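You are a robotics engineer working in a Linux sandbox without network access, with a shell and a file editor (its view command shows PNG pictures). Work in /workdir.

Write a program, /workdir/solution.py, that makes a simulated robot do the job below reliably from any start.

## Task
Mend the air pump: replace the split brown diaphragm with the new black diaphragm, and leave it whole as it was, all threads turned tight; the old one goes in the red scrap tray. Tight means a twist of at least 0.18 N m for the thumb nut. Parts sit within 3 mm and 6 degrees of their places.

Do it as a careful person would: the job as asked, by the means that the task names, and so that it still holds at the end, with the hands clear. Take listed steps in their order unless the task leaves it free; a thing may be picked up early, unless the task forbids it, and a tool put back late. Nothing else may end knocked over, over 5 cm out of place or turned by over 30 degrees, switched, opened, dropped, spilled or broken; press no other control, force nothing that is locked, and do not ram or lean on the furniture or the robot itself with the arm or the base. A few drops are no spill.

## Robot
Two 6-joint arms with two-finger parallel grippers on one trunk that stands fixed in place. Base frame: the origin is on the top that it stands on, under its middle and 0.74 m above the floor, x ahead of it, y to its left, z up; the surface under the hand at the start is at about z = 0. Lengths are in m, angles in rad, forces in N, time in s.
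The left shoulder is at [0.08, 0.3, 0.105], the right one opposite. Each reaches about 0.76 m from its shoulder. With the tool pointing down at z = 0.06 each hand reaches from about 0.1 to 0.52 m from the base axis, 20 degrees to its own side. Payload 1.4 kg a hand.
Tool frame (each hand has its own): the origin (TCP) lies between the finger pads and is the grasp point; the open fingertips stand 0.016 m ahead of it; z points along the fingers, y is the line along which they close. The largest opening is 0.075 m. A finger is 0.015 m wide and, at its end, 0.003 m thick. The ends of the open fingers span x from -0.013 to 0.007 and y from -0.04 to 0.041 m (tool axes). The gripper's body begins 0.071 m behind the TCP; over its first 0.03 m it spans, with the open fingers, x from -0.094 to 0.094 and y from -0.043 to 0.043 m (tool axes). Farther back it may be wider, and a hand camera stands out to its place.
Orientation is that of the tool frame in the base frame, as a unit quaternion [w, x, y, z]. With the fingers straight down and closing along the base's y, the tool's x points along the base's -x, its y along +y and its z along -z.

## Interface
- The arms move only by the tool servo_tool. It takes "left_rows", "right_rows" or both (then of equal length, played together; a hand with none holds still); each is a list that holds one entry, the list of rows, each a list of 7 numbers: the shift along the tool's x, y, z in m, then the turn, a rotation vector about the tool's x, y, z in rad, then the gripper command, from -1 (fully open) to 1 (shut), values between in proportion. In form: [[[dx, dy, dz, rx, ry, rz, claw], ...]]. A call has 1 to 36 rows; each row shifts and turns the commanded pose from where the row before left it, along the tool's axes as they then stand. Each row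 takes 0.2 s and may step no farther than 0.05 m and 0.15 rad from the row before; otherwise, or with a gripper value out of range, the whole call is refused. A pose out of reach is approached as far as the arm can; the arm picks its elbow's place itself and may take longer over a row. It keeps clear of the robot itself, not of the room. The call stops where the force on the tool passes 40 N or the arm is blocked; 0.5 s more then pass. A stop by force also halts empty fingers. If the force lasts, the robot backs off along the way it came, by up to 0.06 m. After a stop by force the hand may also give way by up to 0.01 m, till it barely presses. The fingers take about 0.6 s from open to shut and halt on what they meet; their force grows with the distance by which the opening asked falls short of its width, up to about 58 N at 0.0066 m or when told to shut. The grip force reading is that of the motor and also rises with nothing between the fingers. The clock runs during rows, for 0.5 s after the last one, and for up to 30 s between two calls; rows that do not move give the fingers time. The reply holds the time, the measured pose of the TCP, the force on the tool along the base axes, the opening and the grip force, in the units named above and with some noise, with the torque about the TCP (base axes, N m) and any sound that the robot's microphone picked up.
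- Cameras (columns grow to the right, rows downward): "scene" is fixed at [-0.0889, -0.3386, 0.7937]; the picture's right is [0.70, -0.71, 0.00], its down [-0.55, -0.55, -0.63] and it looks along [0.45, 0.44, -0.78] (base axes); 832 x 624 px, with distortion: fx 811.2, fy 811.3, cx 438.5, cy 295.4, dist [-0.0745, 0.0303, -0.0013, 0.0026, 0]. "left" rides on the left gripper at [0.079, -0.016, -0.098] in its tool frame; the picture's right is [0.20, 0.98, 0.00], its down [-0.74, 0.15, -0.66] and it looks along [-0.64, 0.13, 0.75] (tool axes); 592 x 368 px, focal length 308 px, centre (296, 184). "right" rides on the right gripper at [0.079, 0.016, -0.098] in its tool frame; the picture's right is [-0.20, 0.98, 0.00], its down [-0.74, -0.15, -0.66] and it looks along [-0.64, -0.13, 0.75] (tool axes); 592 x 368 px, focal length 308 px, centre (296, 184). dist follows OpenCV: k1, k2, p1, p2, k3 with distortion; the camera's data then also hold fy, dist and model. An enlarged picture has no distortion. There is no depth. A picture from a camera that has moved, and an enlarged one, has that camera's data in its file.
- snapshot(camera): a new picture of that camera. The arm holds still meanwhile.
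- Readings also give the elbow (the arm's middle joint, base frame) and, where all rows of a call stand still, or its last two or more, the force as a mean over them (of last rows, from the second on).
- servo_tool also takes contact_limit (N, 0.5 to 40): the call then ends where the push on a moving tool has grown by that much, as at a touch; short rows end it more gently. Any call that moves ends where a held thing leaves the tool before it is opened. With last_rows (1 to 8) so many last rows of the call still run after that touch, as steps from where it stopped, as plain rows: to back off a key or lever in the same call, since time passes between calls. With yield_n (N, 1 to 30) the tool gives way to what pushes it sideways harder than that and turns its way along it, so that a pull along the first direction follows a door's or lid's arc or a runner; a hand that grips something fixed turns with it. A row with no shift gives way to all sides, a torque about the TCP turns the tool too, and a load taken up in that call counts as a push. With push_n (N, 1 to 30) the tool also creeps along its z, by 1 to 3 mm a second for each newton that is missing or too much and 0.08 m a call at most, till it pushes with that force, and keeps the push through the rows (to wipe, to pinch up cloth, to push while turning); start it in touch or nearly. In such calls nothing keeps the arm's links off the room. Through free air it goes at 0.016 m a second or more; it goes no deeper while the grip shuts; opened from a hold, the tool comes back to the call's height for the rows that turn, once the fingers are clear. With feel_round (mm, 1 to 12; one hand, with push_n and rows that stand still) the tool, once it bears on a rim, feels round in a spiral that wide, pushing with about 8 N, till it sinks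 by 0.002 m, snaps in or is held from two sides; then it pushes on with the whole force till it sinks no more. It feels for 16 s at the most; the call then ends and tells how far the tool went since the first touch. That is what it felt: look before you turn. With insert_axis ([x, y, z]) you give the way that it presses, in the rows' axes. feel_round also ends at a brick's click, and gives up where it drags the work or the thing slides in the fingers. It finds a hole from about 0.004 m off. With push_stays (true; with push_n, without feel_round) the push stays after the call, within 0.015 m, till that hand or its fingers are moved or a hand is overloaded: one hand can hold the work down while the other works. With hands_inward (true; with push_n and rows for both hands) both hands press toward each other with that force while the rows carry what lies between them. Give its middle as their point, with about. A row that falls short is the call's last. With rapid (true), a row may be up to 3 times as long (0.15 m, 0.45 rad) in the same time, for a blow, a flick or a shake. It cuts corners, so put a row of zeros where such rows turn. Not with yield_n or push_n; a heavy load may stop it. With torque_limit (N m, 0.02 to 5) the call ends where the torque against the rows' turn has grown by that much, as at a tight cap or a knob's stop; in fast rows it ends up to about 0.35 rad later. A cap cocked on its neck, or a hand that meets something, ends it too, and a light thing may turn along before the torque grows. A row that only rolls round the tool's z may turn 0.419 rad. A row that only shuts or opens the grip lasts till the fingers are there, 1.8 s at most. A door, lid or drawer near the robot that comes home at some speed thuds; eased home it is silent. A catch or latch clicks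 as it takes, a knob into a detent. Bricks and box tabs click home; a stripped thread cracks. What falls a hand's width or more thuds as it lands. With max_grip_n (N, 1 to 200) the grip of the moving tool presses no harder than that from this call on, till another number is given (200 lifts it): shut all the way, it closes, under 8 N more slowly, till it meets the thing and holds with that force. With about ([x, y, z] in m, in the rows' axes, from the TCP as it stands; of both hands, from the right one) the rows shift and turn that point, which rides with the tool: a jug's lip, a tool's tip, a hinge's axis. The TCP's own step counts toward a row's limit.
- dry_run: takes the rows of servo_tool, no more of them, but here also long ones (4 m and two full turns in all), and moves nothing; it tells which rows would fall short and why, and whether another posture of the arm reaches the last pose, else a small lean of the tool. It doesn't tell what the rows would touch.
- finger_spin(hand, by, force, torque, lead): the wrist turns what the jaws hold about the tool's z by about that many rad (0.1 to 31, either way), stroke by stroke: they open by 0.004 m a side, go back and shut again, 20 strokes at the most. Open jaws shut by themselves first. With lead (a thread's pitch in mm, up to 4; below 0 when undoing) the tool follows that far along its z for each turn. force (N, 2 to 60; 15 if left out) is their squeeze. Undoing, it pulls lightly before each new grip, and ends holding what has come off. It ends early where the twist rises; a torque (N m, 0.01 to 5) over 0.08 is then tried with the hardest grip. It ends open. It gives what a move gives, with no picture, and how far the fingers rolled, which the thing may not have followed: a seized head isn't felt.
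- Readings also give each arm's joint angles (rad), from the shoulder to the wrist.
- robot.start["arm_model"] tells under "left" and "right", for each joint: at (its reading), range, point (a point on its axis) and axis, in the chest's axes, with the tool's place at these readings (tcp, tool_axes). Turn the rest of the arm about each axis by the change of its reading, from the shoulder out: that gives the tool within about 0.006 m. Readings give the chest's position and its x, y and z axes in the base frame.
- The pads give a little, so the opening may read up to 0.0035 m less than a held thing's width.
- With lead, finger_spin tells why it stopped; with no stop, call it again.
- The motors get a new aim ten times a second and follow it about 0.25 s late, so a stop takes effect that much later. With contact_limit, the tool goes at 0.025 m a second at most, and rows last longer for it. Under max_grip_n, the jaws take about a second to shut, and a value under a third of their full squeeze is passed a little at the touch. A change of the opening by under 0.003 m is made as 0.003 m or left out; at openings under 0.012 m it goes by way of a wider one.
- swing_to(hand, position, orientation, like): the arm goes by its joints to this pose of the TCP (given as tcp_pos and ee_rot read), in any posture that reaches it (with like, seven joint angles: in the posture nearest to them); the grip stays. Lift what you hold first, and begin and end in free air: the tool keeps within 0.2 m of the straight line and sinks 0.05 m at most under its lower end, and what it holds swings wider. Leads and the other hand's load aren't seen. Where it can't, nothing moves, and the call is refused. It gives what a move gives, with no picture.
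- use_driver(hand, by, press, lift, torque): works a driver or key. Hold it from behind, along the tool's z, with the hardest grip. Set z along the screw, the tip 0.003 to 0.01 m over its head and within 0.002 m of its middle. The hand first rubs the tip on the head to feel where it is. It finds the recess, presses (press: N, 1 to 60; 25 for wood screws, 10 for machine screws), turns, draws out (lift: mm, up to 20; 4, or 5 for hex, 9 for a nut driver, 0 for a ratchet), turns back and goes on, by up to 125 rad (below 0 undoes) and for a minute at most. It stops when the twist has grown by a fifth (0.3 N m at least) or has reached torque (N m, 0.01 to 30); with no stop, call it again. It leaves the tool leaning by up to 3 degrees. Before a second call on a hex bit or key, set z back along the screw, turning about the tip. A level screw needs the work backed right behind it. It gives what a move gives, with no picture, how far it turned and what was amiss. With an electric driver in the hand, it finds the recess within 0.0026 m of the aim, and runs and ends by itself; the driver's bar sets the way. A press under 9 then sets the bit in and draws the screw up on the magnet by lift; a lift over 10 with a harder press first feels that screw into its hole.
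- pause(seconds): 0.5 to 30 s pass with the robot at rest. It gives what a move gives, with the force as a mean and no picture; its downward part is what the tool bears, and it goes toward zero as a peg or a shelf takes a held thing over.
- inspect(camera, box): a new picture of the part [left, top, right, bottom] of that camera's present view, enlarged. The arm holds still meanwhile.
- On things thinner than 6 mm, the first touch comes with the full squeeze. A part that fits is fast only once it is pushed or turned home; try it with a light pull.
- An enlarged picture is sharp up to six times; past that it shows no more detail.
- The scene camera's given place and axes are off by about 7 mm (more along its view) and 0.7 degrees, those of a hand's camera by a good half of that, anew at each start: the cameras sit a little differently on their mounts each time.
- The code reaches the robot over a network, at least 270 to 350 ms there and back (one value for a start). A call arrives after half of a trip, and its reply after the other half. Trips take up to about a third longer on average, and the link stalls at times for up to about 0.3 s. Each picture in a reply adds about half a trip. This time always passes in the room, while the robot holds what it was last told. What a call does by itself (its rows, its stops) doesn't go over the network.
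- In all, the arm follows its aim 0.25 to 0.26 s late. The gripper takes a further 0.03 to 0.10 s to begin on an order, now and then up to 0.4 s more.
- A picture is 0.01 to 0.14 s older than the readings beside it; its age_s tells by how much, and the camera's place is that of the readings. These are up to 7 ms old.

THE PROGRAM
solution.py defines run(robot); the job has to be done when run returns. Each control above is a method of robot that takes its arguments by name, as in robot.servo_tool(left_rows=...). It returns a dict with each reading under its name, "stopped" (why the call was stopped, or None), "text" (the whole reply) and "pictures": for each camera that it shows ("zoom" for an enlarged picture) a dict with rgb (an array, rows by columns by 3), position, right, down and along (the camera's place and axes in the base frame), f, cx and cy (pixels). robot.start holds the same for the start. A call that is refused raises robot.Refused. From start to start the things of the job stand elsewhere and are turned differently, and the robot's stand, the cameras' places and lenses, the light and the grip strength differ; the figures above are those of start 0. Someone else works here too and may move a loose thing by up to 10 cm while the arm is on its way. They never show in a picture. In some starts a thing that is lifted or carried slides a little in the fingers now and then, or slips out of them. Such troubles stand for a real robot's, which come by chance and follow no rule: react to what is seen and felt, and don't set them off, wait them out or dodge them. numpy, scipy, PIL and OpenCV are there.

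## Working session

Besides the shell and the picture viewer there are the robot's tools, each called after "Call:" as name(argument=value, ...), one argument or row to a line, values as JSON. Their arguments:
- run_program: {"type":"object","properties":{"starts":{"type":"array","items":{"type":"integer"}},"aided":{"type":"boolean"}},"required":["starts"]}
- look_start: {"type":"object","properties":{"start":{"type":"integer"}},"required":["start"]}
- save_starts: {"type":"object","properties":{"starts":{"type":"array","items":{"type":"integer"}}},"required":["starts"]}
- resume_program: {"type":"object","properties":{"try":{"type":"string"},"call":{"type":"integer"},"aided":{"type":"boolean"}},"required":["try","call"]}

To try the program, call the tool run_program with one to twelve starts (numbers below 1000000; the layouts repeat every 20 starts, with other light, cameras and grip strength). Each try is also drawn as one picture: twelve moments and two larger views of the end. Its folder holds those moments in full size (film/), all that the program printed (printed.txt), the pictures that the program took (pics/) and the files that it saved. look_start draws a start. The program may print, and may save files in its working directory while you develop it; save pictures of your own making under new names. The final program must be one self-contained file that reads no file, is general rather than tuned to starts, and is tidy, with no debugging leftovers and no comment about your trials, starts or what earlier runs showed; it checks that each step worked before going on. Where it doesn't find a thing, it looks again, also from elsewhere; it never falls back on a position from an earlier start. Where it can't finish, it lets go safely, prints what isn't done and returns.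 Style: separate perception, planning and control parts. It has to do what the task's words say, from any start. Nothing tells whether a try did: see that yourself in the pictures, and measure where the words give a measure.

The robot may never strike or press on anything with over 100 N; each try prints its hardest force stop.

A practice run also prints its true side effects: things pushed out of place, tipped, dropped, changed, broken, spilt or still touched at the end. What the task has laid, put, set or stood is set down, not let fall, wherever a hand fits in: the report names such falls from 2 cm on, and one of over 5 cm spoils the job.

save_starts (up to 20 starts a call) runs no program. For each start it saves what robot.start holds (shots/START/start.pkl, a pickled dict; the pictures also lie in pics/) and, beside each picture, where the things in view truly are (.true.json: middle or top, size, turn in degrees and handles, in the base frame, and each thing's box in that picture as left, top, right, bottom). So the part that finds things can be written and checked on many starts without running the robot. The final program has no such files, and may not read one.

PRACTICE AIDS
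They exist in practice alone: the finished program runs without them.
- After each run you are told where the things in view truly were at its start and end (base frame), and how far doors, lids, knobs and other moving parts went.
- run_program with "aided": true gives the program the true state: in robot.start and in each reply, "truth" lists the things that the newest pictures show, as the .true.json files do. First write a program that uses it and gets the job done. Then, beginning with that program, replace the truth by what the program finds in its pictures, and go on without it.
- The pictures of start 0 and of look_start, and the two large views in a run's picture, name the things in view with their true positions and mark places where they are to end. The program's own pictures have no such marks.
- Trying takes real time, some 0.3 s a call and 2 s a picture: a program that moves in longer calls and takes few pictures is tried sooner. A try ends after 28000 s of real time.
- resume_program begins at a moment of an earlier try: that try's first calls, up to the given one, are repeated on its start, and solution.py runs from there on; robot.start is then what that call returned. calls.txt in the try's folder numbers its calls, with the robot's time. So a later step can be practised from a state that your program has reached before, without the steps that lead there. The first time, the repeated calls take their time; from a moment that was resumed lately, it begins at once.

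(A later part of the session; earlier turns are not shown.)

```bash
cd /workdir && ls && wc -l src/* dev/*
```

```text
all.sh
build.sh
ck
dev
ev.py
exp.py
hs.py
kin.py
lg.py
lib0.py
lib1.py
mg.py
mont.py
off.py
pics
pr.sh
rect.py
res.sh
runs
shots
solution.py
src
st.sh
start0
sub.py
summ.py
t1.py
t10.py
t11.py
t12.py
t13.py
t14.py
t15.py
t16.py
t17.py
t18.py
t19.py
t2.py
t20.py
t21.py
t22.py
t23.py
t24.py
t25.py
t26.py
t27.py
t28.py
t29.py
t3.py
t30.py
t31.py
t32.py
t33.py
t34.py
t35.py
t36.py
t37.py
t4.py
t40.py
t41.py
t42.py
t43.py
t5.py
t50.py
t51.py
t52.py
t6.py
t7.py
t8.py
t9.py
tr.sh
v
vis0.py
vis1.py
   122 src/00_head.py
   226 src/10_view.py
   167 src/20_shapes.py
    34 src/22_board.py
    43 src/25_fingers.py
   176 src/30_parts.py
   248 src/32_find.py
   141 src/40_kin.py
    98 src/42_clear.py
   207 src/45_plan.py
   112 src/47_two.py
   173 src/50_hand.py
   141 src/55_station.py
   226 src/57_skills.py
   330 src/60_job.py
   114 dev/80_dev.py
    22 dev/e1.py
    27 dev/e10.py
    26 dev/e11.py
    14 dev/e12.py
    20 dev/e13.py
    24 dev/e14.py
    15 dev/e15.py
    23 dev/e16.py
    26 dev/e17.py
    14 dev/e18.py
    13 dev/e19.py
    27 dev/e2.py
    14 dev/e20.py
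    22 dev/e3.py
    25 dev/e4.py
    14 dev/e5.py
     9 dev/e6.py
    31 dev/e7.py
    21 dev/e8.py
    17 dev/e9.py
     1 dev/full.py
    87 dev/old_80_dev.txt
   156 dev/old_hand.txt
     1 dev/r.py
  3207 total
```

```bash
cd /workdir && cat src/00_head.py src/10_view.py src/20_shapes.py
```

```text
"""Mend the air pump: swap its split diaphragm for the new one and close it up again.

The grid printed on the project board serves as a calibration plate. Every picture is registered
to it, which tells where a hand truly is, and the parts are found by fitting their edges.
"""
from collections import Counter
from copy import copy
from dataclasses import dataclass, replace
from functools import cache, cached_property, partial
from itertools import dropwhile, groupby, islice, product

import cv2
import numpy as np
from numpy.linalg import inv, norm
from scipy.spatial import ConvexHull, cKDTree
from scipy.spatial.transform import Rotation

MM = 0.001
DEG = np.pi / 180
UP = np.array([0.0, 0.0, 1.0])
ZERO = np.zeros(3)


class Trouble(Exception):
    """A step has not worked."""


class Lost(Trouble):
    """A part is not where it was thought to be."""

    def __init__(self, part, how="is not to be seen where it was"):
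        super().__init__(f"the {part.name} {how}")
        self.part = part


# ======================================================================================
# Geometry: poses are 4 x 4 matrices
# ======================================================================================

def rot(vector):
    return cv2.Rodrigues(np.asarray(vector, float))[0]


def rotvec(R):
    return Rotation.from_matrix(R).as_rotvec()


def frame(R=np.eye(3), p=(0, 0, 0)):
    T = np.eye(4)
    T[:3, :3], T[:3, 3] = R, p
    return T


def flat(x=0.0, y=0.0, z=0.0, yaw=0.0):
    return frame(rot([0, 0, yaw]), (x, y, z))


def apply(T, points):
    return np.asarray(points) @ T[:3, :3].T + T[:3, 3]


def raised(T, dz):
    return flat(z=dz) @ T


def nudged(T, twist):
    """T shifted and turned about its own origin, along the axes of the frame it is given in."""
    return frame(rot(twist[3:]) @ T[:3, :3], T[:3, 3] + twist[:3])


def difference(A, B):
    """The twist that nudges A onto B."""
    return np.r_[B[:3, 3] - A[:3, 3], rotvec(B[:3, :3] @ A[:3, :3].T)]


def between(A, B, shift, turn):
    """Poses on the straight way from A to B, without A."""
    twist = difference(A, B)
    count = max(1, int(np.ceil(max(norm(twist[:3]) / shift, norm(twist[3:]) / turn))))
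    return [nudged(A, twist * (k + 1) / count) for k in range(count)]


def about(point, turn):
    """The motion that turns by a rotation vector about a point."""
    R = rot(turn)
    return frame(R, point - R @ point)


def lever_to(offset):
    """The matrix that gives, from a pose's twist, the twist of one that rides with it at this offset."""
    lever = np.eye(6)
    lever[:3, 3:] = np.cross(np.eye(3), offset).T
    return lever


def carried(covariance, offset):
    return lever_to(offset) @ covariance @ lever_to(offset).T


def unit(v):
    return np.asarray(v, float) / max(norm(v), 1e-12)


def wrap(angle):
    return (angle + np.pi) % (2 * np.pi) - np.pi


def angle_about(axis, a, b):
    return np.arctan2(axis @ np.cross(a, b), a @ b - (axis @ a) * (axis @ b))


def yaw_of(T):
    return np.arctan2(T[1, 0], T[0, 0])


def tilt_of(T):
    return np.arccos(np.clip(T[2, 2], -1, 1))


def pointing_down(position, heading, lean=0.0):
    """A tool pose with the fingers down, leaning toward the heading, along which the hand's camera looks."""
    return frame(rot([0, 0, heading]) @ rot([0, -lean, 0]) @ np.diag([-1.0, 1.0, -1.0]), position)


# ======================================================================================
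# Perception: pictures, and the board's grid as a calibration plate
# ======================================================================================

BOARD_TOP = 9 * MM
BOARD_HALF = np.array([300, 145]) * MM
GRID_PITCH = 40 * MM
GRID_PHASE = np.array([0, 5]) * MM


def sample(image, uv):
    """Bilinear samples at pixel positions of any shape."""
    count = uv[..., 0].size
    table = np.zeros((-(-max(count, 1) // 512) * 512, 2), np.float32)
    table[:count] = uv.reshape(-1, 2)
    values = cv2.remap(image, table.reshape(-1, 512, 2), None, cv2.INTER_LINEAR, borderMode=cv2.BORDER_REPLICATE)
    return values.reshape((len(table),) + image.shape[2:])[:count].reshape(uv.shape[:-1] + image.shape[2:])


def derivative(image, du, dv):
    return cv2.Sobel(image, cv2.CV_32F, du, dv, ksize=3) / (8 if du + dv == 1 else 4)


class View:
    """A picture from a hand's camera, with the camera's pose as given and as best known.

    `doubt` is the covariance of that pose, and `mount` the camera's pose in the frame of the tool.
    """

    def __init__(self, picture):
        self.f = float(picture["f"])
        self.centre = np.array([picture["cx"], picture["cy"]], float) - 0.5
        self.rgb = np.ascontiguousarray(picture["rgb"])
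        self.size = np.array(self.rgb.shape[1::-1])
        u, _, vt = np.linalg.svd(np.array([picture["right"], picture["down"], picture["along"]], float).T)
        self.given = frame(u @ vt, picture["position"])
        self.pose, self.doubt, self.mount = self.given.copy(), None, None
        self.covered = np.zeros(self.rgb.shape[:2], np.uint8)
        self.gap, self.grey, self.matches = None, None, {}

    @property
    def tool(self):
        return self.pose @ inv(self.mount)

    @property
    def eye(self):
        return self.pose[:3, 3]

    def project(self, points):
        local = apply(inv(self.pose), points)
        return np.clip(local[..., :2] / np.maximum(local[..., 2:], 1e-4) * self.f + self.centre, -2e4, 2e4)

    def rays(self, uv):
        uv = np.asarray(uv, float)
        return np.concatenate([(uv - self.centre) / self.f, np.ones(uv.shape[:-1] + (1,))], -1)

    def on_plane(self, uv, z, pose=None):
        pose = self.pose if pose is None else pose
        rays = self.rays(uv) @ pose[:3, :3].T
        return pose[:3, 3] + rays * (z - pose[2, 3]) / np.minimum(rays[..., 2:], -1e-3)

    def shows(self, uv, margin=3):
        inside = (uv > margin).all(-1) & (uv < self.size - 1 - margin).all(-1)
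        return inside & (sample(self.covered, uv) == 0)

    def mask(self, clouds):
        """The pixels within the outline of any of these clouds of points."""
        mask = np.zeros(self.rgb.shape[:2], np.uint8)
        for cloud in clouds:
            ahead = cloud[apply(inv(self.pose), cloud)[:, 2] > 5 * MM]
            if len(ahead):
                cv2.fillConvexPoly(mask, cv2.convexHull(np.round(self.project(ahead)).astype(np.int32)), 1)
        return mask

    @cached_property
    def tones(self):
        """Brightness, red over green and blue over green, as logarithms."""
        log = np.log(cv2.GaussianBlur(self.rgb.astype(np.float32), (0, 0), 0.8) + 3)
        return np.dstack([log.mean(2), log[..., 0] - log[..., 1], log[..., 2] - log[..., 1]])

    def balance(self, board, fallback):
        """Takes the board's grey as the measure for colours, and returns it."""
        spots = np.mgrid[-1:1:70j, -1:1:35j].reshape(2, -1).T * (BOARD_HALF - 0.01)
        spots = apply(board, np.c_[spots, np.full(len(spots), BOARD_TOP)])
        uv = self.project(spots)
        tones = sample(self.tones, uv[self.shows(uv)])
        self.grey = fallback
        if len(tones) > 150:
            light = tones[tones[:, 0] >= np.median(tones[:, 0])]
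            tint = np.median(light[:, 1:], axis=0)
            greys = tones[norm(tones[:, 1:] - tint, axis=1) < 0.08]
            if len(greys) > 0.3 * len(tones):
                self.grey = np.r_[np.percentile(greys[:, 0], 60), tint].astype(np.float32)
        return self.grey

    def match(self, colour):
        """From 0 to 1, how well each pixel has a colour, which is given as the ranges of its tones over the grey."""
        if colour not in self.matches:
            low, high = np.array(colour, np.float32).T + self.grey
            within = np.minimum(self.tones - low, high - self.tones) / np.float32([0.2, 0.06, 0.06])
            self.matches[colour] = np.clip(within.min(2) + 0.5, 0, 1)
        return self.matches[colour]

    @cached_property
    def gradients(self):
        colour = cv2.GaussianBlur(self.rgb.astype(np.float32), (0, 0), 0.9) + 14
        features = np.dstack([np.sqrt(colour.mean(2)) / 7, 1.5 * np.log(colour[..., 0] / colour[..., 1]),
                              1.5 * np.log(colour[..., 2] / colour[..., 1])])
        return derivative(features, 1, 0), derivative(features, 0, 1)


def line_filter(angle, width=1.1, length=3.5):
    """Answers to a thin dark line whose normal has this angle."""
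    v, u = np.mgrid[-8:9, -8:9]
    across, along = (u * np.cos(angle) + v * np.sin(angle)) / width, (v * np.cos(angle) - u * np.sin(angle)) / length
    bell = np.exp(-(across ** 2 + along ** 2) / 2)
    kernel = bell * (across ** 2 - (bell * across ** 2).sum() / bell.sum())
    return (kernel / norm(kernel)).astype(np.float32)


def thin_lines(view):
    """Points on thin dark lines over grey ground that stand out from the grain, and the lines' normals."""
    rgb = view.rgb.astype(np.float32)
    grey, angles = rgb.mean(2), np.arange(12) * np.pi / 12
    answers = np.array([cv2.filter2D(grey, -1, line_filter(angle)) for angle in angles])
    strength = answers.max(0)
    crosswise = np.take_along_axis(answers, (answers.argmax(0)[None] + 6) % 12, 0)[0]
    grain = cv2.medianBlur(np.clip(np.abs(crosswise) * 20, 0, 255).astype(np.uint8), 25) / 20 + 0.25
    rows, columns = np.nonzero((strength > 4.5 * grain) & (strength > 3 * np.abs(crosswise)) & (view.covered == 0))
    angle = np.angle(np.exp(2j * angles) @ np.maximum(answers[:, rows, columns], 0) ** 2) / 2
    points, normals = np.c_[columns, rows].astype(float), np.c_[np.cos(angle), np.sin(angle)]
    left, middle, right = (sample(strength, points + k * normals) for k in (-1, 0, 1))
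    keep = (middle >= left) & (middle > right)
    offsets = 0.5 * (left - right)[keep] / (left - 2 * middle + right)[keep]
    points, normals = points[keep] + offsets[:, None] * normals[keep], normals[keep]

    along = np.arange(-4, 5, 2)[:, None, None] * normals[:, ::-1] * [-1, 1]
    before, middle, after = (sample(grey, points + along + 3 * k * normals).mean(0) for k in (-1, 0, 1))
    depth = np.minimum(before, after) - middle
    colour = sample(cv2.GaussianBlur(rgb, (0, 0), 2), points)
    keep = ((depth > 0.25 * np.abs(before - after)) & (depth < 0.3 * middle) & view.shows(points, 5)
            & (np.ptp(colour, axis=1) < 0.33 * (colour.max(1) + 5)) & (middle > 30))
    return points[keep], normals[keep]


class GridFit:
    """Finds a camera's pose in the board's frame from the grid lines in its picture."""

    def __init__(self, view, guess, doubt):
        self.view, self.guess, self.doubt, self.prior = view, guess, doubt, inv(doubt)
        points, normals = thin_lines(view)
        ground = view.on_plane(points, BOARD_TOP, guess)
        keep = (np.abs(ground[:, :2]) < BOARD_HALF + 0.01 + 3 * np.sqrt(doubt[0, 0])).all(1)
        keep &= norm(ground - guess[:3, 3], axis=1) < max(0.5, 2 * guess[2, 3])
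        self.rays, self.normals, self.index = view.rays(points[keep]), normals[keep], np.arange(keep.sum())

    def slants(self, R, family=None):
        """How far each point's direction is from that of the grid lines of the nearer family, and that family."""
        directions = [R[k, :2] - self.rays[:, :2] * R[k, 2] for k in (1, 0)]
        slants = np.array([(d * self.normals).sum(1) / norm(d, axis=1) for d in directions]).T
        family = np.abs(slants).argmin(1) if family is None else family
        return slants[self.index, family], family

    def slopes(self, R, family):
        rays = self.rays @ R.T
        return rays[self.index, family] / -np.minimum(rays[:, 2], -1e-3)

    def orientation(self):
        """The camera's turn from the lines' directions alone."""
        R = self.guess[:3, :3]
        for scale in (0.2, 0.15, 0.1, 0.07, 0.05, 0.04):
            error, family = self.slants(R)
            J = np.array([self.slants(rot(1e-4 * axis) @ R, family)[0] - error for axis in np.eye(3)]).T / 1e-4
            weighted = J.T / (1 + (error / scale) ** 2) ** 2
            R = rot(-np.linalg.solve(weighted @ J + 0.5 * np.eye(3), weighted @ error)) @ R
        return R

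    def placed(self, R, pivot):
        """The camera, so turned about the pivot, shifted to agree with the lines' spacing and phase."""
        near = apply(self.guess, pivot) - R @ pivot
        slant, family = self.slants(R)
        slopes = self.slopes(R, family)
        heights = near[2] - BOARD_TOP + np.linspace(-3, 3, 31) * min(np.sqrt(self.doubt[2, 2]), 8 * MM)
        waves = np.array([np.exp(2j * np.pi * heights[:, None] * slopes[(family == k) & (np.abs(slant) < 0.15)]
                                 / GRID_PITCH).sum(1) for k in (0, 1)])
        best = np.abs(waves).sum(0).argmax()
        xy = GRID_PHASE - np.angle(waves[:, best]) / (2 * np.pi) * GRID_PITCH
        return frame(R, np.r_[xy + GRID_PITCH * np.round((near[:2] - xy) / GRID_PITCH), heights[best] + BOARD_TOP])

    def misses(self, T, family, lines):
        planes = np.zeros((len(lines), 3))
        planes[self.index, family], planes[:, 2] = T[2, 3] - BOARD_TOP, lines - T[:2, 3][family]
        planes = planes @ T[:3, :3]
        return (planes * self.rays).sum(1) / norm(planes[:, :2], axis=1) * self.view.f

    def refine(self, T):
        """A score, the pose, the information that the lines hold on it, and how many points of each family fit."""
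        for scale in (8, 6, 4, 3, 2, 1.5, 1, 0.7, 0.5):
            slant, family = self.slants(T[:3, :3])
            place = T[:2, 3][family] + self.slopes(T[:3, :3], family) * (T[2, 3] - BOARD_TOP)
            lines = GRID_PHASE[family] + GRID_PITCH * np.round((place - GRID_PHASE[family]) / GRID_PITCH)
            error = self.misses(T, family, lines)
            J = np.array([self.misses(nudged(T, 1e-5 * step), family, lines) - error for step in np.eye(6)]).T / 1e-5
            weights = 1 / (1 + (error / scale) ** 2 + (slant / 0.12) ** 4) ** 2
            weighted = J.T * weights / (4 * max(scale, 1) ** 2)
            off, information = difference(T, self.guess), weighted @ J
            T = nudged(T, np.linalg.solve(information + self.prior, self.prior @ off - weighted @ error))
        counts = np.bincount(family[(np.abs(error) < 0.8) & (np.abs(slant) < 0.15)], minlength=2)
        return weights.sum() - off @ self.prior @ off, T, information, counts


def register(view, board):
    """Sets the view's pose and doubt from the grid; returns whether that was made out."""
    spin, pivot = np.kron(np.eye(2), board[:3, :3]), inv(view.mount)[:3, 3]
    grid = GridFit(view, inv(board) @ view.pose, spin.T @ view.doubt @ spin)
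    if len(grid.index) < 80:
        return False
    starts = grid.guess, grid.placed(grid.guess[:3, :3], pivot), grid.placed(grid.orientation(), pivot)
    _, T, information, counts = max((grid.refine(start) for start in starts), key=lambda result: result[0])
    off = difference(grid.guess, T)
    if counts.min() < 40 or counts.sum() < 0.4 * len(grid.index) or off @ grid.prior @ off > 60:
        return False
    view.pose, view.doubt = board @ T, spin @ inv(information + 0.01 * grid.prior) @ spin.T
    return True


# ======================================================================================
# Perception: fitting the edges of known shapes to pictures
# ======================================================================================

def points_along(a, b, step):
    count = max(2, int(norm(np.subtract(b, a)) / step))
    shares = (np.arange(count)[:, None] + 0.5) / count
    return a + shares * np.subtract(b, a), np.tile(unit(np.subtract(b, a)), (count, 1))


class Wire:
    """Straight edges that hide nothing."""
    normals, sharp = None, True

    def __init__(self, segments):
        self.segments = np.array(segments, float)

    def edges(self, eye, step):
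        return [points_along(a, b, step) for a, b in self.segments]


class Box(Wire):
    """Corners in millimetres; the edges of one that is not sharp are not looked for in pictures."""

    def __init__(self, low, high, sharp=True):
        low, high, self.sharp = np.array(low) * MM, np.array(high) * MM, sharp
        corners = [np.where(pick, high, low) for pick in np.ndindex(2, 2, 2)]
        super().__init__([(a, b) for a in corners for b in corners if (b > a).sum() == 1 and (b >= a).all()])
        self.normals, self.offsets = np.r_[np.eye(3), -np.eye(3)], np.r_[high, -low]


class Cylinder:
    """Upright, on the x axis, in millimetres; without a top it is just a circle, as the rim of a hole is."""
    sharp = True

    def __init__(self, x, radius, bottom, top=None):
        self.middle, self.radius = np.array([x * MM, 0, 0]), radius * MM
        self.heights, self.normals = [z * MM for z in (bottom, top) if z is not None], None
        if top is not None:
            sides = self.spokes(np.arange(20) * np.pi / 10)
            self.normals = np.r_[sides, [UP, -UP]]
            self.offsets = np.r_[sides @ self.middle + 0.985 * self.radius, top * MM, -bottom * MM]

    @staticmethod
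    def spokes(angles):
        return np.c_[np.cos(angles), np.sin(angles), np.zeros(len(angles))]

    def edges(self, eye, step):
        spokes = self.spokes(np.linspace(0, 2 * np.pi, max(12, int(2 * np.pi * self.radius / step)), endpoint=False))
        edges = [(self.middle + self.radius * spokes + UP * z, np.cross(UP, spokes)) for z in self.heights]
        x, y, _ = eye - self.middle
        if len(self.heights) == 2 and np.hypot(x, y) > 1.2 * self.radius:
            for spoke in self.spokes(np.arctan2(y, x) + np.array([-1, 1]) * np.arccos(self.radius / np.hypot(x, y))):
                edges.append(points_along(*(self.middle + self.radius * spoke + UP * z for z in self.heights), step))
        return edges


class Placed:
    """A shape that is moved to a pose, and perhaps squashed with it."""

    def __init__(self, shape, pose, sharp=True):
        self.shape, self.pose, self.normals, self.sharp = shape, pose, None, shape.sharp and sharp
        if shape.normals is not None:
            self.normals = shape.normals @ inv(pose[:3, :3])
            self.offsets = shape.offsets + self.normals @ pose[:3, 3]

    def edges(self, eye, step):
        return [(apply(self.pose, points), directions @ self.pose[:3, :3].T)
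                for points, directions in self.shape.edges(apply(inv(self.pose), eye), step)]


def placed(shapes, pose, sharp=True):
    return [Placed(shape, pose, sharp) for shape in shapes]


def edge_points(shapes, step=6 * MM):
    return np.vstack([points for shape in shapes for points, _ in shape.edges(UP, step)])


def clouds(shapes):
    return [edge_points([shape], 12 * MM) for shape in shapes]


def hits(eye, rays, shapes):
    """Where each ray first meets one of the shapes, in lengths of that ray."""
    first = np.full(len(rays), np.inf)
    for shape in shapes:
        if shape.normals is not None:
            slopes = rays @ shape.normals.T + 1e-12
            crossings = (shape.offsets - 0.1 * MM - shape.normals @ eye) / slopes
            enter = np.where(slopes < 0, crossings, 0).max(1)
            leave = np.where(slopes > 0, crossings, np.inf).min(1)
            first = np.where(enter < leave, np.minimum(first, enter), first)
    return first


def outline(view, shapes, pose, others=()):
    """The edge points that should show: in the shape's frame, as pixels, and the edges' outward normals there."""
    eye = apply(inv(pose), view.eye)
    step = max(4 * norm(eye) / view.f, 0.5 * MM)
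    edges = [edge for shape in shapes if shape.sharp for edge in shape.edges(eye, step)]
    points, directions = (np.vstack(column) for column in zip(*edges))
    keep = view.shows(view.project(apply(pose, points)))
    points, directions = points[keep], directions[keep]
    world = apply(pose, points)
    keep = np.minimum(hits(eye, points - eye, shapes), hits(view.eye, world - view.eye, others)) > 1
    points, directions, uv = points[keep], directions[keep], view.project(world[keep])
    along = view.project(apply(pose, points + 1e-4 * directions)) - uv
    along /= norm(along, axis=1, keepdims=True) + 1e-12
    normals = along[:, ::-1] * [-1, 1]
    inward = ((uv - uv.sum(0) / max(len(uv), 1)) * normals).sum(1) < 0
    return points, uv, np.where(inward[:, None], -normals, normals)


def nearest_edges(view, uv, normals, reach):
    """For each point, the offset along its normal to an edge in the picture, and how clear that edge is."""
    offsets = np.arange(-np.ceil(2.5 * reach), np.ceil(2.5 * reach) + 0.1, 0.5)
    du, dv = (sample(gradient, uv[:, None] + normals[:, None] * offsets[:, None]) for gradient in view.gradients)
    nu, nv = normals[:, 0, None, None], normals[:, 1, None, None]
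    across, along = norm(du * nu + dv * nv, axis=-1), norm(du * nv - dv * nu, axis=-1)
    middle = across[:, 1:-1]
    peaks = (middle >= across[:, :-2]) & (middle > across[:, 2:]) & (middle > 2 * along[:, 1:-1])
    clarity = peaks * middle ** 2 / (middle ** 2 + 0.025 ** 2)
    best, index = (clarity * np.exp(-0.5 * (offsets[1:-1] / reach) ** 2)).argmax(1), np.arange(len(uv))
    left, centre, right = (across[index, best + k] for k in range(3))
    shift = np.clip(0.25 * (left - right) / np.minimum(left - 2 * centre + right, -1e-9), -0.5, 0.5)
    return offsets[best + 1] + shift, clarity[index, best]


def moved(pose, twist):
    return pose @ frame(rot(twist[3:]), twist[:3])


class Fit:
    """The pose at which the shapes' edges best match the views.

    `spread` tells how far the pose may lie from the guess, along and about the shapes' own axes or, with `level`,
    the base's. `support` is the share of the edge points that were found. Light makes outlines swell or shrink a
    little, which is allowed for.
    """
    SWELL = 0.25 * MM

    def __init__(self, views, shapes, guess, spread, others=(), start=None, reaches=(6, 4, 3, 2, 1.5, 1, 1), level=False):
        self.pose, swell, spin = (guess if start is None else start).copy(), 0.0, np.eye(7)
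        if level:
            spin[:6, :6] = np.kron(np.eye(2), guess[:3, :3])
        prior = spin.T @ np.diag(np.maximum(np.r_[spread, self.SWELL], 1e-6) ** -2.0) @ spin
        for reach in reaches:
            off = inv(guess) @ self.pose
            information, pull = prior.copy(), -prior @ np.r_[off[:3, 3], rotvec(off[:3, :3]), swell]
            self.found = self.count = 0
            for view in views:
                points, uv, normals = outline(view, shapes(view) if callable(shapes) else shapes, self.pose, others)
                scale = view.f / norm(apply(self.pose, points) - view.eye, axis=1)
                offsets, clarity = nearest_edges(view, uv + normals * (swell * scale)[:, None], normals, reach)
                J = np.array([((view.project(apply(moved(self.pose, 1e-5 * step), points)) - uv) * normals).sum(1) / 1e-5
                              for step in np.eye(6)] + [scale]).T
                weighted = J.T * clarity / (1 + (offsets / reach) ** 2) ** 2 / 4
                information += weighted @ J
                pull += weighted @ offsets
                self.found += clarity[np.abs(offsets) < 1.2].sum()
                self.count += len(points)
            step = np.linalg.solve(information, pull)
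            self.pose, swell = moved(self.pose, step[:6]), swell + step[6]
        self.support = self.found / max(self.count, 1)
```

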